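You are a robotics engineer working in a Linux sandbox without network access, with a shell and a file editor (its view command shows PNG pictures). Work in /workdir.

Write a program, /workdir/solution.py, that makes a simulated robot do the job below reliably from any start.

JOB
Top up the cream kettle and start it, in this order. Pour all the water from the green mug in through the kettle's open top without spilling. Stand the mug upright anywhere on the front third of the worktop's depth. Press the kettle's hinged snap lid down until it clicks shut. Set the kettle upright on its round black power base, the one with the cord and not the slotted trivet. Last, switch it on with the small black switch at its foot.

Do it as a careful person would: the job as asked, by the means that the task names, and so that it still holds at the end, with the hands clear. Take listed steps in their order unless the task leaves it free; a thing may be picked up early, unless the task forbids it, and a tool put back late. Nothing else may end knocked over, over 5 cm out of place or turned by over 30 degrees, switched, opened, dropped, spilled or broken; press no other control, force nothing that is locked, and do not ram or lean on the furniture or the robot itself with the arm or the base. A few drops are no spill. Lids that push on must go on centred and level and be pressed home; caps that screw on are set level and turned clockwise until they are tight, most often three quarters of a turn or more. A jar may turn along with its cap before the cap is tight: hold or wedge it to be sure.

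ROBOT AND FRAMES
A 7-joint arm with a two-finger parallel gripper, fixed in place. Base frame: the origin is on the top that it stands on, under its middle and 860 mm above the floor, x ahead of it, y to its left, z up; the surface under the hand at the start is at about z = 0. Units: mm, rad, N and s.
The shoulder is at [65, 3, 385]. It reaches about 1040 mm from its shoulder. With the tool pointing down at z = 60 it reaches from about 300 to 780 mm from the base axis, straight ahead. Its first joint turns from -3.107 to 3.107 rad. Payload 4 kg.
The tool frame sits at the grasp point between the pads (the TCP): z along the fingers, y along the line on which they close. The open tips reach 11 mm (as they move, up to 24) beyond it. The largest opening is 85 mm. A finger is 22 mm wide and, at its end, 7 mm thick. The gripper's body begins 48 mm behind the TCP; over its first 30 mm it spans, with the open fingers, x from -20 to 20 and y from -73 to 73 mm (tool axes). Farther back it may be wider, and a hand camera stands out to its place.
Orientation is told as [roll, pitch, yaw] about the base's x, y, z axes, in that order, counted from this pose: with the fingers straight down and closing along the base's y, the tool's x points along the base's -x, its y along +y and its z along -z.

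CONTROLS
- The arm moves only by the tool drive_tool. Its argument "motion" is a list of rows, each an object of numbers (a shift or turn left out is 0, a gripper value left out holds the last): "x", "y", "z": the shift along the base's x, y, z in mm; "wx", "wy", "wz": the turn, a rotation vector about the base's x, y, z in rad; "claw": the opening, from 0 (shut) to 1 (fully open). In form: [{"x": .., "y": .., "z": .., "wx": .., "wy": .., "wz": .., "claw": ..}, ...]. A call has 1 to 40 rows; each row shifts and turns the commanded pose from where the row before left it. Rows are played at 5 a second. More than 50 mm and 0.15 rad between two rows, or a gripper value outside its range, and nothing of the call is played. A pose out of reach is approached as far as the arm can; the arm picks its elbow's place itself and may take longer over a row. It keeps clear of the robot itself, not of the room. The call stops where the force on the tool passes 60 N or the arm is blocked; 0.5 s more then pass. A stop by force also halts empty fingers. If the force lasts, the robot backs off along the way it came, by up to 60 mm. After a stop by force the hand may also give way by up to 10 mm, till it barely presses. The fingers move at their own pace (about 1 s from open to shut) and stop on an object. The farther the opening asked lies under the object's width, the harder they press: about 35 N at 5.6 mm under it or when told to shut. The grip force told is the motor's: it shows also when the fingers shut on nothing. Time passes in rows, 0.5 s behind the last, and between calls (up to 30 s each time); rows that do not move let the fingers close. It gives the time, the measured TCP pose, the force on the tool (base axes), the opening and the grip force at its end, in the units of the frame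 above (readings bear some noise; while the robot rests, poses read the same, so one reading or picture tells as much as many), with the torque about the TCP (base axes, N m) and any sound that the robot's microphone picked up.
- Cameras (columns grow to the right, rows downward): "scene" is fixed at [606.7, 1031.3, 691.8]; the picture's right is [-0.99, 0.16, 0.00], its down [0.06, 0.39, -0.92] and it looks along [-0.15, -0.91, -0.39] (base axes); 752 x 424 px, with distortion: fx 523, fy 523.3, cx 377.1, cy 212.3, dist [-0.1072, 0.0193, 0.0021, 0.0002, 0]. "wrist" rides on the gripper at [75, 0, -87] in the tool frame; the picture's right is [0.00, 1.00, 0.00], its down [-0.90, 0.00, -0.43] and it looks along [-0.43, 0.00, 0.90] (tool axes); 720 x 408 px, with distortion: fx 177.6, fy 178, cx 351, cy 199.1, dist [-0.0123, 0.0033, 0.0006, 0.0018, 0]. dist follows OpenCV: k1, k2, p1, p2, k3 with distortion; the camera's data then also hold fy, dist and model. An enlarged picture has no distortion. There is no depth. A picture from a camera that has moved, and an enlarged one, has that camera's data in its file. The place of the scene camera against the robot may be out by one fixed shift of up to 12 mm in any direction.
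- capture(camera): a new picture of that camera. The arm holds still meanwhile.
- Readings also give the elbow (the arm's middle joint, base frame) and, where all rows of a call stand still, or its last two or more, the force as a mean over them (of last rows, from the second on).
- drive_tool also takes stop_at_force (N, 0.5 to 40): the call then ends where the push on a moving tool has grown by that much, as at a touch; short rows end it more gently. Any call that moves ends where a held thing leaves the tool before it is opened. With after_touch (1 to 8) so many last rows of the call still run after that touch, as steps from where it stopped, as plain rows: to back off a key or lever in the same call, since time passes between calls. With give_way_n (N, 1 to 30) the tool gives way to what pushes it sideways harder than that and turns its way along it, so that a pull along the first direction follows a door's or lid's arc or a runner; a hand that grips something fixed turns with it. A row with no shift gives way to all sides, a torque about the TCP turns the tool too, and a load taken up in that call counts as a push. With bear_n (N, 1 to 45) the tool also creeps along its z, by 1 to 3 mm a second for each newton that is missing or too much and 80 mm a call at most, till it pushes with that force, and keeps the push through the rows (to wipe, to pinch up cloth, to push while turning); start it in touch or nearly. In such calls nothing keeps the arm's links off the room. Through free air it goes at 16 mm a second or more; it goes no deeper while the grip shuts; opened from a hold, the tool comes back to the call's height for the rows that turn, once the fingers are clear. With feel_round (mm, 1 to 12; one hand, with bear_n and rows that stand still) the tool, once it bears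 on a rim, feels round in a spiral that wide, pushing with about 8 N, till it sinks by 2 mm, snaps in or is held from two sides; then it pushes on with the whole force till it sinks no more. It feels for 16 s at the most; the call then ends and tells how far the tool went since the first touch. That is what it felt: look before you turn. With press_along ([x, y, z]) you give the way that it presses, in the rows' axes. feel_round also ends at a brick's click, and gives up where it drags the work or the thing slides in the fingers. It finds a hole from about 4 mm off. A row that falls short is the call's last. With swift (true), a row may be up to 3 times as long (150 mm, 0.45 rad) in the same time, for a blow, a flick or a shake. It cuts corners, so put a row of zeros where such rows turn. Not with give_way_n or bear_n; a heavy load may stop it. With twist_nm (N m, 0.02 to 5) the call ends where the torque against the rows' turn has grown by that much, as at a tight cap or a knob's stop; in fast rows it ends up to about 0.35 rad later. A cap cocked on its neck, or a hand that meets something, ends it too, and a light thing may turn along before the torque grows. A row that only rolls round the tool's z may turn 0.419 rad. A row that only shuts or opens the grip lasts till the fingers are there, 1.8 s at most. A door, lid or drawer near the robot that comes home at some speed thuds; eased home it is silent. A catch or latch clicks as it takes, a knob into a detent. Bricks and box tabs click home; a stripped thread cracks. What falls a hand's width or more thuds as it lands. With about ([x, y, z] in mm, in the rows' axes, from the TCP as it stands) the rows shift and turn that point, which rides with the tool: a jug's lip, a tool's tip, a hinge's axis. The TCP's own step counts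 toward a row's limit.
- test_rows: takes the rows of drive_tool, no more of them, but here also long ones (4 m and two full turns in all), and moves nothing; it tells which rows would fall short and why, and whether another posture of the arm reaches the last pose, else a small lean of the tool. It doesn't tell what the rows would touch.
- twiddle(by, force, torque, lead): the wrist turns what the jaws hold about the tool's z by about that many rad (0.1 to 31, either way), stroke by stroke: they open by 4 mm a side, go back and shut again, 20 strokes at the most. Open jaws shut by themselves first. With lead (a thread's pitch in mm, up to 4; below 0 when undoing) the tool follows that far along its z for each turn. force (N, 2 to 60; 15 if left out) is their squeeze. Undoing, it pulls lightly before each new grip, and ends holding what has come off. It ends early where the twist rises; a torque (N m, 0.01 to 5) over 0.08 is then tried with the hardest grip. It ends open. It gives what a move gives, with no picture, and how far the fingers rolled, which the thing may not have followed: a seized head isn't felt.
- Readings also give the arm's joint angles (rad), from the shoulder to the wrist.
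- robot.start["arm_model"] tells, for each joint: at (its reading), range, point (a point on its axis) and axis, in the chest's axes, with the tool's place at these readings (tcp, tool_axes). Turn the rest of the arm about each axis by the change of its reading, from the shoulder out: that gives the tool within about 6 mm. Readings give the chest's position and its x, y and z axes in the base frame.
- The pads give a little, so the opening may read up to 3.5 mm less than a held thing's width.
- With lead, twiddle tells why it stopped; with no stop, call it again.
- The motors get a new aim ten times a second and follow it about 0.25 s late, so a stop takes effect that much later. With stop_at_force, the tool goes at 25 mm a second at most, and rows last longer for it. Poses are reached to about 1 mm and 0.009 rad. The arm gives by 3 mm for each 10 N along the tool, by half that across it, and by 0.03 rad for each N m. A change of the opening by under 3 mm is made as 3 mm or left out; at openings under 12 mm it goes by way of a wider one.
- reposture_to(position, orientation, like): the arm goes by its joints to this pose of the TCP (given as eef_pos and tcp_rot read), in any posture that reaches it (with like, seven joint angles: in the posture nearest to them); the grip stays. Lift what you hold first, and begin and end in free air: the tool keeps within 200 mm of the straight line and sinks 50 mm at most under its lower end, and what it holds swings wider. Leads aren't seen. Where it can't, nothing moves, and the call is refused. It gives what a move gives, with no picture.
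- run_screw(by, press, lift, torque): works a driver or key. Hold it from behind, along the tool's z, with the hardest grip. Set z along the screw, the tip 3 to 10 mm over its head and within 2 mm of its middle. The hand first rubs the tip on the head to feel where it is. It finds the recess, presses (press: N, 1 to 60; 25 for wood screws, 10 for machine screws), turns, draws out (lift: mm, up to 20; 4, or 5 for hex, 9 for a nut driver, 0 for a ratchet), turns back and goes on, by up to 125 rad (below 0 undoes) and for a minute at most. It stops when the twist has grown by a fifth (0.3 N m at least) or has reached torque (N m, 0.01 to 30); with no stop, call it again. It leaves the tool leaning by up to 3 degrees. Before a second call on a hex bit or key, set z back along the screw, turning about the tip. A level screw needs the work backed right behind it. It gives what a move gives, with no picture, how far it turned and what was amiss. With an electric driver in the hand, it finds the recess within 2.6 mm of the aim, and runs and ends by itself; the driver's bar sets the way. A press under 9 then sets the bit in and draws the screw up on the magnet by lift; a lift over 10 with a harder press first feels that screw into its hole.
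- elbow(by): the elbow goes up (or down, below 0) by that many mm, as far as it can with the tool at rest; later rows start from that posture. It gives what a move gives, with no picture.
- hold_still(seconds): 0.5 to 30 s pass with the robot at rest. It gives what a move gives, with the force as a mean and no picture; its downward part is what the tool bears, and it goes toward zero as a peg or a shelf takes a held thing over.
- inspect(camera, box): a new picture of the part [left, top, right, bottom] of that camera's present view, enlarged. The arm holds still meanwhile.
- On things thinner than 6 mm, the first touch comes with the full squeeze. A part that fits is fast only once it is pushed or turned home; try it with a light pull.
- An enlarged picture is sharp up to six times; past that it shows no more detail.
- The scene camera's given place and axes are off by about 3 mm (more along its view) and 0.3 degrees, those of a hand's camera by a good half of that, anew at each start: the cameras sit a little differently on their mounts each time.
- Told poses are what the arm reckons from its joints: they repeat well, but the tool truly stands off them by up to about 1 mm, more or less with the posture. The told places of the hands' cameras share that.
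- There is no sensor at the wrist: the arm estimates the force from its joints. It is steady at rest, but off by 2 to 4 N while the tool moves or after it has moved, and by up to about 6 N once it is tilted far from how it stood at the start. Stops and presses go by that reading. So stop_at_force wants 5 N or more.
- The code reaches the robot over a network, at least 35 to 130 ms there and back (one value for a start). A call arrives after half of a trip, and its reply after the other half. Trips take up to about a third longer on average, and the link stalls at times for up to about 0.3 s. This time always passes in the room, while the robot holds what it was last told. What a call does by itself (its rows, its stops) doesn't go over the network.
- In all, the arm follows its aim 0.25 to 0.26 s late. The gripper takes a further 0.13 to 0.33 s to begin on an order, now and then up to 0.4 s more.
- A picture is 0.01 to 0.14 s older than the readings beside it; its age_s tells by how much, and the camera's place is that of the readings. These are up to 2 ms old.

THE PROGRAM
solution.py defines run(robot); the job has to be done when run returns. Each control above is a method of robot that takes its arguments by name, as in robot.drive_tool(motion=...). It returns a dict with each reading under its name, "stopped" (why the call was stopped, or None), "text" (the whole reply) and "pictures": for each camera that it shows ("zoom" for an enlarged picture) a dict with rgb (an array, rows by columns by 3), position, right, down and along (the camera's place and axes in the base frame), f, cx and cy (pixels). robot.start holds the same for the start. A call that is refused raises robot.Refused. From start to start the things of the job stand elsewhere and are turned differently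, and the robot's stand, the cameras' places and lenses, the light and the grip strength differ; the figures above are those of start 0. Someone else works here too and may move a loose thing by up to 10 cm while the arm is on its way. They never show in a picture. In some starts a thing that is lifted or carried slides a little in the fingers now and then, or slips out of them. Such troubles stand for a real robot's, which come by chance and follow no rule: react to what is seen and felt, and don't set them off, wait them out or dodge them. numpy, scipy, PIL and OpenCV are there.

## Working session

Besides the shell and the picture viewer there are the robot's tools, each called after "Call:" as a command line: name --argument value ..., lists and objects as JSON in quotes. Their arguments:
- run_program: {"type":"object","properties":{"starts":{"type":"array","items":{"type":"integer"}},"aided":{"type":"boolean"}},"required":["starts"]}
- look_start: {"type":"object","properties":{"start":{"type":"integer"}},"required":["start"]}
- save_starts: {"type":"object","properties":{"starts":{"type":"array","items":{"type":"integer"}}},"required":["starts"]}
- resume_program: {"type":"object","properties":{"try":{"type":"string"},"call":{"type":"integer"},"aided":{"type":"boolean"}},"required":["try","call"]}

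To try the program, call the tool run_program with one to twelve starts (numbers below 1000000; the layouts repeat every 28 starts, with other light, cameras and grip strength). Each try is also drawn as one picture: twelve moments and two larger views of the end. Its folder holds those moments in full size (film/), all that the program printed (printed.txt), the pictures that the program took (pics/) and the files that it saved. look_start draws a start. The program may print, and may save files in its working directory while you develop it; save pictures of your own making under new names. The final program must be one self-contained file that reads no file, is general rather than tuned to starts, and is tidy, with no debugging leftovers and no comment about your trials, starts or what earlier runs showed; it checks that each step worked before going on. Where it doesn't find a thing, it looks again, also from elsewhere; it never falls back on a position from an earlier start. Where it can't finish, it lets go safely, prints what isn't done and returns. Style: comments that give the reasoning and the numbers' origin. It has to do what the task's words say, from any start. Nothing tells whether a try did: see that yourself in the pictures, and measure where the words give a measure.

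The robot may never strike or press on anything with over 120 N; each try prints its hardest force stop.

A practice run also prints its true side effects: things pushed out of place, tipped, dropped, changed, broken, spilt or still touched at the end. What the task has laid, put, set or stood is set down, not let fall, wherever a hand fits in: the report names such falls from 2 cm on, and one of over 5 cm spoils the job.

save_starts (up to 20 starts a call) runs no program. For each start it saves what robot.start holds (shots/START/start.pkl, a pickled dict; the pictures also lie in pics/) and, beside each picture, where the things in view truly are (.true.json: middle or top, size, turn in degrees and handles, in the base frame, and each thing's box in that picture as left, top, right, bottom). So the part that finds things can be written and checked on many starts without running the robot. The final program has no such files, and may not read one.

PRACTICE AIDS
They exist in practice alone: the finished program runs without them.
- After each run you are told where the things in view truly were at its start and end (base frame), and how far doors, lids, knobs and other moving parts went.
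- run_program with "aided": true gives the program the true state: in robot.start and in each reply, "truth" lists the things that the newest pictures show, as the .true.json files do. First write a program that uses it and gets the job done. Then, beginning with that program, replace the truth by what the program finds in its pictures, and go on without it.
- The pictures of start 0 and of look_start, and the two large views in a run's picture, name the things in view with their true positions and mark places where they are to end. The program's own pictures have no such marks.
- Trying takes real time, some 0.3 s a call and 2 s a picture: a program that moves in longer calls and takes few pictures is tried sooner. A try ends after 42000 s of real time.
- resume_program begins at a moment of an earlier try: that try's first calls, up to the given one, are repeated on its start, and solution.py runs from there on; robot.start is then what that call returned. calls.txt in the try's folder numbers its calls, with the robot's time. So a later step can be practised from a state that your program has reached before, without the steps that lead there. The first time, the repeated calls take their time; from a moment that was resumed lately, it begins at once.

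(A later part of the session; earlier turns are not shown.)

```bash
cd /workdir && cat src/f_models.py src/g_eyes.py
```

```text
# ---------------------------------------------------------------- how the things look
# A mesh is a stack of four-cornered faces, each with the colour that it shows. Unlike the
# shapes above, which are rounded up, the meshes follow the outlines as closely as they can.

GREEN, CREAM, DARK, PALE, VAGUE, NOTHING = range(6)  # what is vague shines and has no sure edge
Mesh = namedtuple("Mesh", "faces colours")


def joined(*meshes):
    return Mesh(*(np.concatenate(part) for part in zip(*meshes)))


def placed(frame, mesh):
    return Mesh(carried(frame, mesh.faces), mesh.colours)


def skin(rings, colour):
    """Faces between rings of points, cut so short that nearer ones can be drawn over farther."""
    rings = np.concatenate([np.linspace(a, b, 1 + int(np.linalg.norm(a - b, axis=1).max() / 18), False)
                            for a, b in zip(rings, rings[1:])] + [rings[-1][None]])
    beside = np.roll(rings, -1, 1)
    faces = np.stack([rings[:-1], beside[:-1], beside[1:], rings[1:]], 2).reshape(-1, 4, 3)
    return Mesh(faces, np.full(len(faces), colour))


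def lathe(profile, colour, count=36, middle=(0, 0, 0)):
    """A round shape from its (radius, height) pairs, told from the outside's bottom up."""
    return skin([ring(radius, z, count, middle) for radius, z in profile], colour)


def tube(line, thick, wide, colour):
    """A bar along a line in the x-z plane, with half its thickness and half its width."""
    frames = aimed(line, np.gradient(line, axis=0), EY)
    return skin(carried(frames, ring(1, 0, 12) * [wide, thick, 0]), colour)


def block(low, high, colour):
    outline = np.array([[0, 0, 0], [1, 0, 0], [1, 1, 0], [0, 1, 0.0]])
    shut = outline * [0, 1, 0] + 0.5 * EX
    return skin(low + np.array([shut, outline, outline + UP, shut + UP]) * np.subtract(high, low), colour)


@cache
def kettle_mesh(lid):
    cover = lathe([(0, 192), (52, 192), (52, 197), (59, 197), (59, 200.5), (40, 204.5), (0, 208)], DARK)
    cover.faces[..., 0] = np.maximum(cover.faces[..., 0], -42)
    knob = lathe([(5.5, 207), (5.5, 217), (12, 219), (12, 224.5), (8, 226.5), (0, 226.5)], DARK, 12, KNOB * EX)
    switch = joined(block([98, -12.7, 18], [126, 12.7, 24], DARK), block([76, -4, 19], [100, 4, 24], DARK))
    return joined(lathe([(0, 0), (79, 0), (77, 15)], DARK),  # foot
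                  lathe([(77.5, 15), (60, 194)], CREAM),  # body
                  lathe([(59.7, 194), (59.7, 195.7), (56.7, 195.7)], PALE),  # steel rim
                  lathe([(56.7, 195.7), (60, 110), (0, 110)], DARK),  # inside
                  lathe([(12, 160), (26, 197), (0, 197)], VAGUE, 12, -53 * EX),  # steel spout
                  block([57.7, -13.4, 197], [63.7, 13.4, 203], DARK),  # hinge
                  tube(KETTLE_HANDLE, 11.2, 11.4, DARK), placed(switch_frame(), switch),
                  placed(lid_frame(lid), joined(cover, knob)))


MUG_MESH = joined(lathe([(0, 0), (36.5, 0), (37.2, 6), (40.5, 94), (37.5, 95.4)], GREEN),
                  lathe([(37.5, 95.4), (35.3, 94), (35.3, 9)], PALE),
                  lathe([(35.3, 9), (0, 9)], DARK), tube(MUG_HANDLE, 5.1, 7.1, GREEN))
BASE_MESH = lathe([(90.5, 0), (90.5, 20), (85.6, 23.5), (80, BASE_SEAT), (0, BASE_SEAT)], DARK)


def mesh_of(name, lid):
    return {"mug": MUG_MESH, "base": BASE_MESH}.get(name) or kettle_mesh(lid)
# ---------------------------------------------------------------- seeing

STEPS = np.arange(-24, 25)  # places across an outline at which the picture's edges are rated
# About a third of what a true edge of each colour rates; a model that wants an edge where
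# there is none loses that much.
CHANCE = np.array([0.25, 0.2, 0.25, 0.12])
Outline = namedtuple("Outline", "points across colours length")
# A match's evidence is the sum of its outlines' ratings, its quality their mean.
Match = namedtuple("Match", "pose shift evidence quality lengths")
NO_MATCH = Match(None, None, -np.inf, 0, None)


def colour_maps(rgb, white):
    """How green, how cream and how dark each pixel is against the worktop's colour. The
    mug has 0.4 more green than it, the kettle 0.08 less blue; wood is redder than either."""
    r, g, b = np.moveaxis(cv2.GaussianBlur((rgb / white).astype(np.float32), (0, 0), 0.6), -1, 0)
    light = (r + 2 * g + b) / 4
    green = (g - np.maximum(r, b)) / (g + 0.15) / 0.25
    cream = (np.minimum(r + 0.02, g) - b - 3 * np.maximum(r - g, 0)) / (g + 0.1) / 0.07
    cream = (np.clip(cv2.GaussianBlur(cream, (0, 0), 1), 0, 1) * np.clip(4 * light - 1.2, 0, 1)
             * np.clip(1.5 - 3 * green, 0, 1))
    return np.dstack([np.clip(green, 0, 1), cream, np.clip(1.2 - light, 0, 1.2)])


def rated(fall, colours):
    """How well edges suit an outline, from the fall of the colour maps across them: by the
    fall in its own colour, and less by any change, since gloss can hide the colour."""
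    own = np.einsum("ijk,ik->ij", fall, np.eye(4, 3, dtype=np.float32)[colours])
    change = np.hypot(fall[..., GREEN], fall[..., DARK])
    return 0.65 * own / np.hypot(own, 0.25) + 0.35 * change / np.hypot(change, 0.15) - CHANCE[colours, None]


class Picture:
    def __init__(self, data, white):
        self.rgb, self.maps = data["rgb"], colour_maps(data["rgb"], white)
        self.eye = self.told = np.array(data["position"])
        self.axes = np.array([data["right"], data["down"], data["along"]]).T
        self.f, self.middle = np.array([data["f"], data.get("fy", data["f"])]), np.array([data["cx"], data["cy"]])
        self.dist, self.size = data.get("dist", [0] * 5), np.array(self.rgb.shape[1::-1])
        self.robot = self.cover = np.full(self.size[::-1], FAR, np.float32)

    def light(self):
        return np.log(self.rgb.mean(2, np.float32) + 8)

    def distorted(self, xy):
        k1, k2, p1, p2, k3 = self.dist
        r2 = (xy ** 2).sum(-1, keepdims=True)
        return xy * (1 + r2 * (k1 + r2 * (k2 + r2 * k3)) + 2 * (xy @ [p2, p1])[..., None]) + r2 * [p2, p1]

    def project(self, points):
        """Pixels; what is behind the camera or far beside the picture lands just outside it."""
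        p = (points - self.eye) @ self.axes
        xy = p[..., :2] / np.maximum(p[..., 2:], 1e-3)
        beside = np.abs(xy * self.f / (0.8 * self.size + np.abs(self.middle - self.size / 2)))
        xy /= np.maximum(np.maximum(beside[..., :1], beside[..., 1:]), 1)
        return self.distorted(xy) * self.f + self.middle

    def rays(self, pixels):
        xy = seen = (pixels - self.middle) / self.f
        for _ in range(5):
            xy = xy + seen - self.distorted(xy)
        return unit(xy @ self.axes.T[:2] + self.axes[:, 2])

    def far(self, points):
        return np.linalg.norm(points - self.eye, axis=-1)

    def scale(self, points):
        """Pixels to the mm at these points."""
        return self.f[0] / max(np.median((points - self.eye) @ self.axes[:, 2]), 50)

    def read(self, image, pixels, far):
        """An image's values at a table of pixels, and whether what is that far away shows there."""
        values, cover = (cv2.remap(layer, pixels.astype(np.float32), None, cv2.INTER_LINEAR)
                         for layer in (image, self.cover))
        return values, cover > far

    def read_at(self, image, points):
        return self.read(image, self.project(points), self.far(points))

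    def draw(self, faces, colours, corner=0, zoom=1, size=None):
        """The distance and the colour of the nearest face at each pixel of a part of the picture."""
        toward = faces.mean(1) - self.eye
        outward = np.cross(faces[:, 2] - faces[:, 0], faces[:, 3] - faces[:, 1])
        shown = ((toward * outward).sum(1) < 0) & ((faces - self.eye) @ self.axes[:, 2] > 5).all(1)
        far, colours = np.linalg.norm(toward[shown], axis=1), colours[shown]
        corners = np.rint((self.project(faces[shown]) - corner) * zoom * 16).astype(np.int32)
        canvas = np.full((*(self.size if size is None else size)[::-1], 2), [FAR, NOTHING], np.float32)
        for i in np.argsort(-far):
            cv2.fillConvexPoly(canvas, corners[i], (far[i], float(colours[i])), shift=4)
        return canvas[..., 0], canvas[..., 1]

    def hide(self, parts):
        """Notes which pixels the robot's balls cover, and from what distance on."""
        discs = carried(aimed(parts[:, :3], self.eye - parts[:, :3], self.axes[:, 1] + 0.01),
                        times(parts[:, 3:], ring(1.05, 0, 10)))
        self.robot = self.cover = cv2.erode(self.draw(discs, np.zeros(len(parts)))[0], np.ones((5, 5)))

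    def outline(self, mesh, most=600):
        """Points on the borders of a mesh's colours, the directions from inside to outside in
        the picture, and how many pixels of border each point stands for."""
        pixels = np.clip(self.project(mesh.faces[::3, 0]), 0, self.size)
        corner, size = pixels.min(0) - 8, np.ptp(pixels, axis=0) + 16
        zoom = max(most / 3 / size.max(), 1)
        far, colour = self.draw(*mesh, corner, zoom, (size * zoom).astype(int))
        far, sure = cv2.erode(far, None), cv2.dilate(np.uint8(colour == VAGUE), None) == 0
        found = []
        for c in (GREEN, CREAM, DARK, PALE):
            mask = np.uint8(colour == c)
            y, x = np.nonzero((mask > cv2.erode(mask, None)) & sure)
            soft = cv2.GaussianBlur(np.float32(mask), (0, 0), 1.2)
            found.append(np.column_stack([x, y, far[y, x], np.full(len(x), c)] + [
                -cv2.Sobel(soft, -1, *d)[y, x] for d in ((1, 0), (0, 1))]))
        found = np.vstack(found)
        found = found[np.hypot(found[:, 4], found[:, 5]) > 0.6]
        every = 1 + len(found) // most
        pixels, far, colours, across = np.split(found[::every], [2, 3, 4], 1)
        return Outline(self.eye + far * self.rays(pixels / zoom + corner), unit(across),
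                       colours[:, 0].astype(int), every / zoom)

    def ratings(self, outline, step):
        """The ratings at places across an outline, `step` pixels apart, and the length that shows."""
        pixels = self.project(outline.points)[:, None] + times(STEPS * step, outline.across[:, None])
        maps, free = self.read(self.maps, pixels, self.far(outline.points)[:, None])
        blur, free = max(1.5, 0.9 / step), ndimage.minimum_filter1d(free, 5)
        shown = free[:, -STEPS[0]]
        ratings = rated(-2.5 * blur * ndimage.gaussian_filter1d(maps, blur, 1, 1), outline.colours)
        return ratings * free * shown[:, None] * outline.length, shown.sum() * outline.length

    def scan(self, mesh, guesses, shifts):
        """The evidence for each of some poses close together, moved by each of the shifts."""
        blur = np.clip(4 * self.scale(place_of(guesses) + 80 * UP), 1.2, 5)
        soft = cv2.GaussianBlur(self.maps, (0, 0), blur)
        falls = np.dstack([cv2.Sobel(soft, -1, *d, scale=-2.5 * blur / 8) for d in ((1, 0), (0, 1))])
        evidence = np.zeros((len(guesses), len(shifts)))
        for i, guess in enumerate(guesses):
            outline = self.outline(placed(guess, mesh), 160)
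            if len(outline.points):
                fall, free = self.read_at(falls, outline.points[:, None] + shifts)
                fall = (outline.across[:, None, None].astype(np.float32) @ fall.reshape(*free.shape, 2, 3))[:, :, 0]
                evidence[i] = (rated(fall, outline.colours) * free).sum(0) * outline.length
        return evidence


def nudged(frame, by):
    return frame @ pose(by[..., :3], turned(by[..., 3:6]))


def fit(pictures, mesh, guess, spread, reaches):
    """Moves a mesh so that its outlines lie on the pictures' edges. `spread` tells how far
    it is likely to be off (three shifts, three turns) and how far the last picture's camera
    is. Each round looks `reach` mm to either side of the outlines, takes their motion as
    linear, and climbs by drawing samples ever closer around the best ones."""
    off, home, spread = np.zeros(9), pictures[-1].eye, np.array(spread)
    units = np.array([1, 1, 1, 0.014, 0.014, 0.014, 1, 1, 1])  # each moves an outline about 1 mm
    for reach in reaches:
        pictures[-1].eye, frame = home + off[6:], nudged(guess, off)
        slopes, ratings, lengths = [np.zeros((1, 9))], [np.zeros((1, len(STEPS)))], np.zeros(len(pictures))
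        for i, picture in enumerate(pictures):
            outline = picture.outline(placed(frame, mesh))
            if len(outline.points):
                moved = carried(nudged(guess, off + np.diag(units)) @ inverse(frame), outline.points)
                moved[6:] -= np.eye(3)[:, None] * (picture is pictures[-1])
                step = max(reach * picture.scale(outline.points) / 16, 0.3)
                motion = picture.project(moved) - picture.project(outline.points)
                rating, lengths[i] = picture.ratings(outline, step)
                slopes.append((motion * outline.across).sum(-1).T / step)
                ratings.append(rating)
        slopes, ratings = np.vstack(slopes), np.vstack(ratings)
        rows = np.arange(len(slopes)) * len(STEPS)
        best, scatter = np.zeros(9), np.diag(np.minimum(spread / units, reach / 2))
        for blur in (4, 3, 2, 1, 0.5, 0.5):
            tries = best + RANDOM.normal(size=(300, 9)) @ scatter
            at = np.clip(np.rint(tries @ slopes.T).astype(int) - STEPS[0], 0, len(STEPS) - 1) + rows
            evidence = ndimage.gaussian_filter1d(ratings, blur).ravel()[at].sum(1)
            evidence -= 2 * (((off + tries * units) / (spread + 1e-9)) ** 2).sum(1)
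            top = tries[np.argsort(-evidence)[:30]]
            best = top.mean(0)
            scatter = np.linalg.qr((top - best) / np.sqrt(30) * 1.25, "r")
        off += best * units
    pictures[-1].eye = home
    return Match(nudged(guess, off), home + off[6:] - pictures[-1].told, evidence.max(),
                 evidence.max() / max(lengths.sum(), 100), lengths)


def best_of(matches):
    return max([NO_MATCH, *matches], key=lambda match: match.evidence)


def robot_balls(hand):
    """The hand, the arm's links and the stand's post and plate, as far as they hide things."""
    fingers = hand_balls(np.clip(hand.width, 0, FULL_OPENING))
    joints = hand.arm.forward(hand.q)[1][[1, 1, 3, 5]] * [[1, 1, 0], [1, 1, 1], [1, 1, 1], [1, 1, 1]]
    return np.vstack([np.column_stack([carried(hand.tool, fingers[:, :3]), fingers[:, 3]]),
                      balls(np.linspace(joints[:-1], joints[1:], 12), 60),
                      balls(np.linspace([-62, 175, 100], [-62, 175, 900], 24), 45),
                      balls(choices(range(-80, 110, 26), range(-105, 205, 28), [80]).T, 28)])


def darkening(picture, frames, ends, across):
    """For each frame and each of many lines side by side, how surely a picture turns darker
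    across that line. `across` holds the lines' offsets, in even steps."""
    lines = np.linspace(*ends, 30)[:, None] + across
    light, free = (values.reshape(-1, *lines.shape[:2])
                   for values in picture.read_at(picture.light(), carried(frames, lines.reshape(-1, 3))))
    fall = -ndimage.gaussian_filter1d(light, 1.5, 2, 1) / np.linalg.norm(across[1] - across[0])
    return (np.tanh(30 * fall) * ndimage.minimum_filter1d(free, 9, 2)).mean(1)


def square(half, step, z=0):
    side = np.arange(-half, half + 1, step)
    return choices(side, side, [z]).T


FLOOR, TOP_THICKNESS = -860.0, 30.0
# An outline that lies on its thing rates 0.2 to 0.5 on average, one on other things 0.1.
GOOD, FAIR = 0.25, 0.14
TILE = 128  # the worktop is searched in squares so small that a thing looks alike all over each
# The inner faces of the open pads, where they show on average.
PADS = joined(*[block([-11, y - 0.2, -26], [11, y + 0.2, 11], DARK) for y in (-44, 44)])


class Eyes:
    """Finds things in a pair of pictures. Neither camera is quite where it is told to be:
    the wrist's is placed by the fingers that it sees, the scene's by things that both see."""

    def __init__(self, robot, hand):
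        self.robot, self.hand = robot, hand
        self.whites, self.pictures, self.overviews = [128, 128], [], []
        self.mounts, self.shift = [], np.zeros(3)

    def look(self):
        wrist, scene = self.pictures = [Picture(self.robot.capture(camera=camera)["pictures"][camera], white)
                                        for camera, white in zip(("wrist", "scene"), self.whites)]
        tool = self.hand.tool
        if self.hand.width > FULL_OPENING - 1:
            pads = fit([wrist], PADS, tool, [3, 3, 3, 0, 0, 0, 0, 0, 0], (6, 3, 1.5))
            if pads.quality > GOOD:
                self.mounts.append(-place_of(inverse(tool) @ pads.pose))
        wrist.eye = wrist.told + tool[:3, :3] @ np.median(self.mounts or [np.zeros(3)], 0)
        scene.eye = scene.told + self.shift
        for picture in self.pictures:
            picture.hide(robot_balls(self.hand))

    def close_up(self, thing):
        """The wrist's picture, and an enlarged part of the scene's round a thing that is in view."""
        wrist, scene = self.pictures
        middle = place_of(thing @ pose(100 * UP))[None]
        box = np.clip(scene.project(middle) + times([-190, 190], scene.scale(middle) * np.array([1.2, 1])), 0, scene.size)
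        if np.ptp(box, axis=0).min() > 40:
            reply = self.robot.inspect(camera="scene", box=box.astype(int).ravel().tolist())
            scene = Picture(reply["pictures"]["zoom"], self.whites[1])
            scene.eye = scene.told + self.shift
            scene.hide(robot_balls(self.hand))
        return [wrist, scene]

    def room(self, room):
        """The room's frame by the dark floor beside the worktop's front edge and at the side
        wall's foot, and by the gap at the worktop's end, in all overviews from the wrist."""
        self.overviews.append(self.pictures[0])
        # Without a guess: the arm faces roughly along the worktop, with the wall just in reach.
        rounds = [(75, 330, 8), (3, 45, 1.5)] if room is None else [(3, 45, 1.5)]
        room = pose([800, 100, 0]) if room is None else room
        for turn, reach, step in rounds:
            frames = upright((0, 0, 0), np.linspace(-turn, turn, 61) * DEG) @ room
            offsets, front, side = np.arange(-reach, reach, step), 0, 0
            for picture in self.overviews:
                z = -TOP_THICKNESS * (carried(inverse(room), picture.eye[None])[0, 1] > 0)
                front += darkening(picture, frames, [[-650, 0, z], [-100, 0, z]], times(offsets, EY))
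                side += (darkening(picture, frames, [[0, -700, 0], [0, -10, 0]], times(offsets, EX)) / 2
                         - darkening(picture, frames, [[0, 150, FLOOR], [0, 1100, FLOOR]], times(offsets, EX)))
            i = np.argmax(front.max(1) + side.max(1))
            room = frames[i] @ pose([offsets[side[i].argmax()], offsets[front[i].argmax()], 0])
        self.score = np.array([front[i].max(), side[i].max()]) / len(self.overviews)
        if min(front[i].max(), side[i].max()) < 0.25:  # a line in full view gives 0.6 to 1
            return None
        # The brighter half of the front third is bare worktop, which stands for white.
        spots = carried(room, choices(range(-640, -30, 20), range(-230, -20, 20), [0]).T)
        for i, picture in enumerate(self.pictures):
            colours, free = picture.read_at(picture.rgb, spots[None])
            if free.sum() > 30:
                light = colours[free].sum(1)
                self.whites[i] = np.median(colours[free][light >= np.median(light)], 0)
        return room

    def mind_others(self, name, world):
        """Lets the mug and the kettle hide what is behind them."""
        others = [placed(getattr(world, other), mesh_of(other, world.lid)) for other in ("mug", "kettle")
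                  if other != name and getattr(world, other) is not None]
        for picture in self.pictures:
            picture.cover = picture.robot
            if others:
                picture.cover = np.minimum(picture.robot, cv2.erode(picture.draw(*joined(*others))[0], None))

    def scanned(self, mesh, place, yaws, shifts):
        """The best evidence among these turns at these shifts from a place, and that pose."""
        evidence = sum(picture.scan(mesh, upright(place, yaws), shifts) for picture in self.pictures)
        turn, shift = np.unravel_index(evidence.argmax(), evidence.shape)
        return evidence.max(), upright(place + shifts[shift], yaws[turn])

    def search(self, name, world, tiles):
        """The best match in the squares round these places, by a coarse scan, then a fine one."""
        mesh, turns = mesh_of(name, world.lid), np.arange(0, 1 if name == "base" else 360) * DEG
        coarse = [self.scanned(mesh, tile, turns[::45], square(TILE / 2, 8)) for tile in tiles]
        coarse.sort(key=lambda pair: -pair[0])
        fine = [self.scanned(mesh, place_of(guess), turns[::10], square(18, 6))[1] for _, guess in coarse[:3]]
        matches = [self.refined(name, world, guess) for guess in fine]
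        return best_of(match for match in matches if name != "base" or self.plain_black(match.pose))

    def plain_black(self, disc):
        """The base has a seventh of the worktop's brightness all over; the trivet is grey,
        and striped by its slots. The wrist's picture is the sharper one."""
        for picture in self.pictures:
            maps, free = picture.read_at(picture.maps, carried(disc, square(44, 4, BASE_SEAT))[None])
            if free.mean() > 0.3:
                return np.percentile(maps[free][:, DARK], 10) > 0.9
        return False

    def refined(self, name, world, guess, reaches=(16, 8, 4)):
        on_base = (name == "kettle" and world.base is not None
                   and np.hypot(*place_of(inverse(world.base) @ guess)[:2]) < BASE_RADIUS)
        return fit(self.pictures, mesh_of(name, world.lid), at_height(guess, BASE_SEAT * on_base),
                   [10, 10, 0, 0, 0, 0.1 * (name != "base"), 5, 5, 5], reaches)

    def find(self, name, world):
        """Measures a standing thing; if it is not where it was, searches outward from there.
        Gives its pose or None, and the lid's angle."""
        self.mind_others(name, world)
        known = getattr(world, name)
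        lids = (world.lid, LID_OPEN + LID_AJAR - world.lid) if name == "kettle" and world.lid else (world.lid,)

        def with_lids(guess):
            return [(self.refined(name, world.but(lid=lid), guess), lid) for lid in lids if guess is not None]

        tiles = carried(world.room, choices(np.arange(-80, -800, -TILE), np.arange(-70, -700, -TILE), [0]).T)
        likely = (place_of(known) if known is not None
                  else carried(world.room, np.array([[-300, -600 if name == "base" else 100, 0]]))[0])
        tiles = tiles[np.argsort(np.linalg.norm(tiles - likely, axis=1))]
        found = [(NO_MATCH, world.lid)] + with_lids(known)
        for some in np.split(tiles, [8, 18]):
            if best_of(match for match, _ in found).quality < GOOD:
                found += with_lids(self.search(name, world, some).pose)
        match, lid = max(found, key=lambda pair: pair[0].evidence)
        self.match = match
        if match.quality < FAIR:
            return None, world.lid
        if match.quality > GOOD and match.lengths.min() > 200:
            self.shift = match.shift
        return match.pose, lid

    def watch(self, name, world):
        """The new pose of a thing that is clearly no longer where it stood, else the old one."""
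        self.mind_others(name, world)
        known = getattr(world, name)
        still = self.match = fit(self.pictures, mesh_of(name, world.lid), known, [2, 2, 0, 0, 0, 0.02, 3, 3, 3], (4,))
        if still.quality > GOOD or still.lengths.sum() < 100:
            return known
        other = best_of([self.search(name, world, place_of(known) + square(TILE / 2, TILE)),
                         self.refined(name, world, known)])
        self.other = other
        return other.pose if other.quality > FAIR and other.evidence > 1.4 * max(still.evidence, 0) + 60 else known

    def in_hand(self, name, world):
        """The pose of the held thing, which may have slid down and tipped about the pads.
        The kettle may also have swung round its handle."""
        self.mind_others(name, world)
        thing, swings = getattr(world, name), name == "kettle"
        self.close_up(thing)
        pads = pose(place_of(self.hand.tool), thing[:3, :3])
        hold = inverse(pads) @ thing
        mesh, spread = placed(hold, mesh_of(name, world.lid)), [3, 3, 6, 0.1, 0.1, 0.15 * swings, 3, 3, 3]
        best = fit(self.pictures, mesh, pads, spread, (12, 6, 3))
        for _ in range(3):
            if best.quality < GOOD:
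                guesses = nudged(pads, RANDOM.normal(size=(12, 6)) * [3, 3, 12, 0.1, 0.1, 0.35 * swings] - 10 * np.eye(6)[2])
                rough = best_of([best] + [fit(self.pictures, mesh, guess, spread, (20, 8)) for guess in guesses])
                best = fit(self.pictures, mesh, rough.pose, spread, (6, 3))
        self.match = best
        return best.pose @ hold if best.quality > FAIR else None

    def cord(self, world):
        """Where a cord that runs across the base to the plug comes over the far rim, or None.
        From above, it is a thin line a tenth lighter or darker than the smooth seat."""
        middle = place_of(world.base) + (BASE_RIM + 3) * UP
        frames = upright(middle, bearing(world.plug() - middle) + np.arange(-50, 51, 2) * DEG)
        grid = square(72, 2).reshape(73, 73, 3)
        inside, picture, best = np.linalg.norm(grid, axis=-1) < 60, self.pictures[0], (0.08, None)
        self.score = 0
        for frame in frames:
            light, free = picture.read_at(picture.light(), carried(frame, grid))
            light = ndimage.uniform_filter1d(light, 9, 0)
            left, right = light - np.roll(light, 3, 1), light - np.roll(light, -3, 1)
            ridge = np.minimum(np.abs(left), np.abs(right)) * (left * right > 0) * free * inside
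            ridge = np.minimum(ridge, 0.15).sum(0) / np.maximum(inside.sum(0), 44)
            self.score = max(self.score, ridge.max())
            if ridge.max() > best[0]:
                aside = grid[0, ridge.argmax(), 1]
                best = ridge.max(), carried(frame, np.array([[-np.sqrt(BASE_RADIUS ** 2 - aside ** 2), aside, 0]]))[0]
        return best[1]

    def tall(self, world, pictures):
        """A function that tells how far points are, sideways, from tall things near the base.
        A spot is low if a picture shows the board's wood, or the grey of worktop or trivet,
        through it at the height at which the food is widest."""
        half, cell = 330, 3
        middle, count = place_of(world.base), 2 * half // cell + 1
        spots = square(half, cell, CLUTTER / 2).reshape(count, count, 3)
        low = np.hypot(spots[..., 0], spots[..., 1]) < BASE_RADIUS + 13
        for picture in pictures:
            colours, free = picture.read_at(cv2.blur(picture.rgb / self.whites[0], (3, 3)), middle + spots)
            r, g, b = np.moveaxis(colours, -1, 0)
            wood = (b < 0.74 * r) & (b < 0.9 * g) & (r > 1.1 * g)
            grey = (g > 0.22) & (np.ptp(colours, axis=-1) < 0.03 + 0.05 * g)
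            bare = ndimage.binary_closing(free & (wood | grey))
            low |= ndimage.binary_opening(bare, iterations=7)  # without the glints on the food
        # Peeling 15 mm off the rest removes the cord and shadows; 12 mm more are put back on.
        core = cell * ndimage.distance_transform_edt(~low) > 15
        side = cell * (ndimage.distance_transform_edt(~core) - ndimage.distance_transform_edt(core)) - 15 - 12

        def distance(p):
            off = (p - middle)[..., :2]
            inside = ndimage.map_coordinates(side, np.moveaxis(off + half, -1, 0) / cell, order=1)
            return np.minimum(inside, half - np.linalg.norm(off, axis=-1))

        return distance
```

```bash
cd /workdir && cat src/b_shapes.py src/e_hand.py; cat dev/v27.py dev/v26.py
```

```text
# ---------------------------------------------------------------- shapes
# The sizes of the things and the furniture were measured in enlarged pictures. A thing's
# frame is at the middle of its foot, with z up and x toward its handle.

MUG_RADIUS, MUG_HEIGHT = 39.0, 95.0
MUG_HANDLE = np.array([[38, 0, 78.7], [55, 0, 82], [69, 0, 72], [73, 0, 55], [67, 0, 37],
                       [55, 0, 23.7], [38, 0, 21]])  # the middle line of its loop
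MUG_HANDLE_RADIUS = 5.5

KETTLE_HEIGHT, KETTLE_FOOT, KETTLE_RIM = 196.0, 78.0, 62.0  # height, radii
KETTLE_HANDLE = np.array([[60, 0, 177.4], [101, 0, 180.3], [115.6, 0, 172.5], [121.8, 0, 157],
                          [127, 0, 71], [120.4, 0, 52], [106, 0, 41.7], [73, 0, 36]])
KETTLE_HANDLE_RADIUS = 12.0
SPOUT = np.array([[-54, 0, 170], [-69, 0, 188]], float)
HINGE = np.array([61.5, 0, 199])
LID_OPEN, LID_AJAR = 82 * DEG, 3 * DEG  # standing open; lying on its catch
LID_RADIUS, LID_FRONT = 61.0, -46.0  # a disc with its front cut off for the spout
KNOB, KNOB_RADIUS = np.array([-13, 0, 230.0]), 13.0  # the middle of its top, lid shut
SWITCH_YAW = -60 * DEG
SWITCH_PIVOT, SWITCH_TRAVEL = np.array([72, 0, 22.0]), 14 * DEG
PADDLE_MIDDLE, PADDLE_HALF = np.array([111.5, 0, 22]), np.array([14, 13, 4.0])
PRESS_POINT = np.array([115, 0, 26.0])

BASE_RADIUS, BASE_RIM, BASE_SEAT = 89.5, 23.0, 17.0  # radius, heights

# The room's frame is at the worktop's corner between its front edge and the side wall,
# with x along that edge toward the wall and y out to the front.
DEPTH = 750.0
CLUTTER, ROUND = 110.0, 35.0  # the height of the food behind the front third, and its rounding
FLAT = 18.0  # the height of the board and the trivet
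FAR = 5000.0
ROOM_BOXES = np.array([
    [[20, -FAR, -FAR], [FAR, FAR, FAR]],  # side wall
    [[-FAR, -FAR, -FAR], [FAR, -755, FAR]],  # back wall
    [[-FAR, -FAR, 540], [-340, -570, 700]],  # shelf with what stands on it
    [[-490, -FAR, 410], [-450, -600, 560]],  # its bracket
    [[-322, -FAR, 20], [-274, -714, 185]],  # plug and hanging cord
    [[-65, 135, 195], [FAR, 700, 250]],  # towel rail
    [[-160, 220, 650], [FAR, 360, 890]],  # lamp
    [[-FAR, -FAR, 0], [-1050, -400, 280]],  # bottles
], float)
PLUG = np.array([-296, -722, 127.0])  # where the base's cord leaves it
UNSEEN = np.array([[-450, -300, 0], [0, 0, 310.0]])  # kept clear of till the kettle is found
STAND_BOXES = np.array([  # base frame
    [[-110, -135, 0], [135, 232, 102]],  # plate
    [[-102, 135, 0], [-22, 215, 760]],  # post
    [[-100, 120, 750], [25, 230, 910]],  # its head
], float)


def to_box(p, low, high):
    d = np.maximum(low - p, p - high)
    return np.linalg.norm(np.maximum(d, 0), axis=-1) + np.minimum(d.max(-1), 0)


def to_slab(side, z, low, high):
    """Distance to an upright solid, from the distance to its side and the height."""
    ends = np.maximum(low - z, z - high)
    return (np.hypot(np.maximum(side, 0), np.maximum(ends, 0))
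            + np.minimum(np.maximum(side, ends), 0))


def to_line(p, corners):
    best = np.inf
    for a, b in zip(corners, corners[1:]):
        share = np.clip((p - a) @ (b - a) / ((b - a) @ (b - a)), 0, 1)
        best = np.minimum(best, np.linalg.norm(p - a - times(share, b - a), axis=-1))
    return best


def ring(radius, z, count, middle=(0, 0, 0)):
    return radius * heading(np.arange(count) * 2 * np.pi / count) + z * UP + middle


def balls(points, radius):
    points = np.asarray(points, float).reshape(-1, 3)
    return np.column_stack([points, np.full(len(points), radius)])


def kettle_radius(z):
    return np.interp(z, [20, KETTLE_HEIGHT - 6], [KETTLE_FOOT, KETTLE_RIM])


def lid_frame(angle):
    return about(HINGE, times(angle, EY))


def switch_frame(angle=0.0):
    return upright((0, 0, 0), SWITCH_YAW) @ about(SWITCH_PIVOT, times(angle, EY))


def to_mug(p):
    body = to_slab(np.hypot(p[..., 0], p[..., 1]) - MUG_RADIUS, p[..., 2], 0, MUG_HEIGHT)
    return np.minimum(body, to_line(p, MUG_HANDLE) - MUG_HANDLE_RADIUS)


def to_lid(p, angle):
    p = carried(inverse(lid_frame(angle)), p)
    side = np.maximum(np.hypot(p[..., 0], p[..., 1]) - LID_RADIUS, LID_FRONT - p[..., 0])
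    dome = KETTLE_HEIGHT + 7 + np.clip(-0.3 * side, 0, 12)
    knob = np.hypot(p[..., 0] - KNOB[0], p[..., 1]) - KNOB_RADIUS
    return np.minimum(to_slab(side, p[..., 2], KETTLE_HEIGHT, dome),
                      to_slab(knob, p[..., 2], KNOB[2] - 11, KNOB[2]))


def to_kettle_body(p):
    side = np.hypot(p[..., 0], p[..., 1]) - kettle_radius(p[..., 2])
    return np.minimum.reduce([to_slab(side, p[..., 2], 0, KETTLE_HEIGHT), to_line(p, SPOUT) - 9,
                              to_line(p, KETTLE_HANDLE) - KETTLE_HANDLE_RADIUS])


def to_switch(p):
    p = carried(inverse(switch_frame()), p)
    return to_box(p, PADDLE_MIDDLE - PADDLE_HALF, PADDLE_MIDDLE + PADDLE_HALF)


# Balls (x, y, z, radius) that stand for a thing while it is carried.
MUG_BALLS = np.vstack([balls(ring(MUG_RADIUS - 5, z, 14), 5) for z in (4, 26, 48, 70, 91)]
                      + [balls(MUG_HANDLE, MUG_HANDLE_RADIUS)])
KETTLE_JUTS = np.vstack([  # handle and switch
    balls(KETTLE_HANDLE[1:-1], KETTLE_HANDLE_RADIUS),
    balls(carried(switch_frame(), PADDLE_MIDDLE + [[9, -9, 0], [9, 9, 0]]), 5)])
KETTLE_BALLS = np.vstack([balls(ring(kettle_radius(z) - 12, z, 12), 12) for z in (12, 100, 190)]
                         + [KETTLE_JUTS, balls(SPOUT, 9), balls(KNOB, 10)])

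FULL_OPENING = 85.0
FINGER_WIDTH = 22.0


def knuckle(opening):
    """(y, z) of a finger's joint: it swings on a link of 57.5 mm about (13, -77.5)."""
    y = opening / 2 + 7.7
    return np.array([y, -77.5 + np.sqrt(57.5 ** 2 - (y - 13) ** 2)])


def tip_reach(opening):
    """How far the tips stand beyond the TCP: 11 mm when open, 24 mm when shut."""
    return knuckle(opening)[1] + 44.5


def finger_balls(opening):
    joint = knuckle(opening)
    outer = joint + [18, -6.5]
    swing = np.arcsin((knuckle(FULL_OPENING)[0] - 13) / 57.5) - np.arcsin((joint[0] - 13) / 57.5)
    crank = np.array([30.6, -83.5]) + 31.7 * np.array([np.cos(swing - 0.12), np.sin(swing - 0.12)])
    parts = [(np.linspace([opening / 2 + 4, joint[1] + 11], [opening / 2 + 4, joint[1] + 40.5], 4),
              7, 4),  # pad
             ([joint + [1, 12], joint + [8, 2]], 6, 7),  # its back
             (np.linspace(joint, [13, -77.5], 4)[:3], 12.5, 7),  # inner link
             (np.linspace(outer, crank, 4), 7, 7)]  # outer link
    return np.vstack([balls([(sx * x, sy * y, z) for y, z in line], radius)
                      for line, x, radius in parts for sx in (-1, 1) for sy in (-1, 1)])


PALM_BALLS = np.vstack([
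    balls([(x, y, -58) for x in (-9, 9) for y in (-15, 0, 15)], 10),
    balls([(0, y, -78) for y in (-18, 18)], 21),
    balls([(0, 0, z) for z in (-112, -140, -170, -200, -235)], 42),  # the wrist's barrel
    balls([(-38, y, z) for y in (-10, 10) for z in (-90, -113)], 18),  # the box on its back
    balls([(82, 0, -99)], 24), balls([(56, 0, -116)], 11),  # camera and stalk
    balls([(57, y, -148) for y in (-25, 0, 25)], 27)])  # the housing behind them


def hand_balls(opening):
    return np.vstack([finger_balls(opening), PALM_BALLS])


def least_gap(distance, frames, parts):
    """How near balls that ride on each of the frames come to a shape."""
    return (distance(carried(frames, parts[..., :3])) - parts[..., 3]).min(-1)


class World:
    """Where things are known to be, and how far points are from them."""

    def __init__(self):
        self.room = self.mug = self.kettle = self.base = None
        self.lid = LID_OPEN
        self.tall = None  # a function: how far points are, sideways, from tall things near the base

    def but(self, **changes):
        other = World()
        other.__dict__.update(self.__dict__, **changes)
        return other

    def plug(self):
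        return carried(self.room, PLUG[None])[0]

    def on_front_third(self, thing, radius):
        return abs(place_of(inverse(self.room) @ thing)[1] + DEPTH / 6) < DEPTH / 6 - radius

    def to_kettle(self, p, skip):
        d = to_kettle_body(p)
        if "lid" not in skip:
            d = np.minimum(d, to_lid(p, self.lid))
        return d if "switch" in skip else np.minimum(d, to_switch(p))

    def to_clutter(self, p):
        """All behind the front third counts as taken, but for what was seen to be low. Around
        a mug or kettle that reaches into it, there is room as far back as that thing goes."""
        def to_back(q):
            return carried(inverse(self.room), q)[..., 1] + DEPTH / 3

        side = back = to_back(p)
        for thing, parts, around in ((self.mug, MUG_BALLS, 110), (self.kettle, KETTLE_BALLS, 170)):
            if thing is not None:
                reach = np.clip(12 - least_gap(to_back, thing, parts), 0, 130)
                out = np.linalg.norm((p - place_of(thing))[..., :2], axis=-1)
                side = np.maximum(side, np.minimum(back + reach, around - out))
        low = to_slab(side, p[..., 2], -FAR, FLAT)
        if self.tall is not None:
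            side = np.maximum(side, self.tall(p))
        return np.minimum(low, to_slab(side + ROUND, p[..., 2], -FAR, CLUTTER - ROUND) - ROUND)

    def distance(self, points, skip=()):
        p = points.reshape(-1, 3)
        d = np.full(len(p), 150.0)  # farther than this is all the same

        def meet(near, shape):
            d[near] = np.minimum(d[near], shape(p[near]))

        for boxes, at in ((STAND_BOXES, p), (ROOM_BOXES, carried(inverse(self.room), p))):
            for low, high in boxes:
                near = ((at > low - 150) & (at < high + 150)).all(-1)
                d[near] = np.minimum(d[near], to_box(at[near], low, high))
        if self.kettle is None:
            d = np.minimum(d, to_box(at, *UNSEEN))
        if "top" not in skip:
            d = np.minimum(d, to_slab(at[:, 1], p[:, 2], -FAR, 0))
        if "clutter" not in skip:
            meet(p[:, 2] < CLUTTER + 150, self.to_clutter)
        for name, shape, reach in (("mug", to_mug, 180),
                                   ("kettle", lambda q: self.to_kettle(q, skip), 280)):
            frame = getattr(self, name)
            if frame is not None and name not in skip:
                near = np.linalg.norm(p - place_of(frame) - 0.5 * reach * UP, axis=-1) < reach
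                meet(near, lambda q: shape(carried(inverse(frame), q)))
        return d.reshape(points.shape[:-1])


# ---------------------------------------------------------------- the robot's controls

FINGERS_DOWN = np.diag([-1.0, 1, -1])  # the tool's axes at roll, pitch and yaw 0
ROW_TIME, MOST_ROWS = 0.2, 40


class Hand:
    """Moves in terms of poses, and keeps the latest readings."""

    def __init__(self, robot):
        self.robot, self.arm, self.clicks = robot, Arm(robot.start), 0
        self.note(robot.start)

    def note(self, reply):
        turn = Rotation.from_euler("xyz", reply["tcp_rot"]).as_matrix()
        self.tool = pose(reply["eef_pos"], turn @ FINGERS_DOWN)
        self.q, self.width = np.array(reply["joint angles"]), reply["grip_width"]
        self.squeeze, self.stopped = reply["finger_force"], reply.get("stopped")
        self.clicks += str(reply.get("heard")).count("click")

    def wait(self, seconds=0.5):
        self.note(self.robot.hold_still(seconds=seconds))

    def open_to(self, width):
        self.note(self.robot.drive_tool(motion=[{"claw": width / FULL_OPENING}]))

    def glide(self, path, speed=150.0, swing=0.5, **options):
        """Along the poses, at no more than these mm and rad a second, easing in and out.
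        Rows count from the measured pose, which makes up for the arm's sag under a load.
        Tells whether the end was reached."""
        path = np.concatenate([self.tool[None], np.reshape(path, (-1, 4, 4))])
        shift, turn = (np.linalg.norm(v, axis=-1) for v in gap_between(path[:-1], path[1:]))
        due = np.r_[0, np.cumsum(np.maximum(shift / speed, turn / swing) / ROW_TIME + 1e-6)]
        calls = int(np.ceil(due[-1] / (MOST_ROWS - 3)))
        count = int(np.ceil(due[-1] / calls)) + 2
        ease = np.minimum(3, np.minimum(np.arange(count) + 1, count - np.arange(count)))
        for call in range(calls):
            at = np.interp((call + np.r_[0, np.cumsum(ease)] / ease.sum()) * due[-1] / calls,
                           due, np.arange(len(path)))
            before = np.minimum(at.astype(int), len(path) - 2)
            poses = part_way(path[before], path[before + 1], at - before)
            rows = np.concatenate(gap_between(poses[:-1], poses[1:]), 1).tolist()
            self.note(self.robot.drive_tool(
                motion=[dict(zip(("x", "y", "z", "wx", "wy", "wz"), row)) for row in rows], **options))
            if self.stopped:
                return False
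        return True

    def move(self, path, *pace, **options):
        """A glide on which nothing should be met."""
        goal = np.reshape(path, (-1, 4, 4))[-1]
        if not self.glide(path, *pace, **options):
            raise Trouble(f"a move was stopped: {self.stopped}")
        if np.linalg.norm(place_of(goal) - place_of(self.tool)) > 12:
            raise Trouble("a move fell short")

    def travel(self, world, posture, goal):
        """By the joints to a posture, in hops so short that the arm keeps to the route."""
        route = find_route(self.arm, world, self.q, posture, max(self.width, 0))
        for a, b in zip(route, route[1:]):
            for q in np.linspace(a, b, 2 + int(np.abs(b - a).max() / 0.6))[1:]:
                tool = self.arm.forward(q)[0]
                turn = Rotation.from_matrix(tool[:3, :3] @ FINGERS_DOWN).as_euler("xyz")
                self.note(self.robot.reposture_to(
                    position=place_of(tool).tolist(), orientation=turn.tolist(), like=q.tolist()))
                if self.stopped:
                    raise Trouble(f"the arm was stopped on its way: {self.stopped}")
        if np.linalg.norm(place_of(goal) - place_of(self.tool)) > 2:
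            self.move(goal)
exec(open('/workdir/dev/r0.py').read())
import re
from mont import mont
def cases():
  for d in sorted(glob.glob('/workdir/runs/049*')):
    run,s=map(int,re.findall(r'(\d+)_start(\d+)',d)[0]); arm=Arm(start(s%28)); W=true_world(s); L=LK(run,s,nlooks(run,s))
    E=Eyes(FakeRobot(),None); E.__dict__.update(L['state']); E.mounts=list(E.mounts); eyes_on(E,L,arm)
    Z=Picture(L['pics']['zoom_wrist'],E.whites[0]); Z.eye=E.pictures[0].eye; Z.hide(robot_balls(E.hand))
    yield s,W,E,L,Z
if __name__=='__main__':
  ims=[]
  for s,W,E,L,Z in cases():
    im=(255*(Z.rgb/255.)**.6).astype(np.uint8)
    for r,z,c in ((89.5,20,(255,0,255)),(80,17,(0,255,0))):
        for p in Z.project(ring(r,z,36,place_of(W.base))): cv2.circle(im,tuple(np.rint(p).astype(int)),2,c,-1)
    ims.append(im); print(s,Z.size,Z.f)
  mont(ims,'view/a.png',4,400)
exec(open('/workdir/dev/r0.py').read())
import re
ims=[]
for d in sorted(sum([glob.glob('/workdir/runs/%s*'%a) for a in sys.argv[1:]],[])):
    run,s=map(int,re.findall(r'(\d+)_start(\d+)',d)[0]); arm=Arm(start(s%28)); W=true_world(s); o=[]; cnt=0
    for n in range(1,nlooks(run,s)+1):
        L=LK(run,s,n)
        if 'find_base' in L['by'] and cnt<2:
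            cnt+=1; E=Eyes(FakeRobot(),None); E.__dict__.update(L['state']); E.mounts=list(E.mounts); eyes_on(E,L,arm)
            c=[c for c in L['calls'] if c[1]=='base'][0]
            for P in ([E.pictures[0]],[E.pictures[1]]):
                m=fit(P,BASE_MESH,W.base,[10,10,0,0,0,0,0,0,0],(8,4,2)); o.append('%s q%.2f'%((place_of(m.pose)-place_of(W.base))[:2].round(1),m.quality))
            o.append('eye%s'%(E.pictures[0].eye-place_of(W.base)).round().astype(int))
            if cnt==2 and len(ims)<6: ims.append(show(E.pictures[0],placed(W.base,BASE_MESH),4))
    print(s,*o,'mount',np.median(E.mounts,0).round(1))
from mont import mont
mont([i[...,::-1].copy() for i in ims],'view/a.png',3,400)
```

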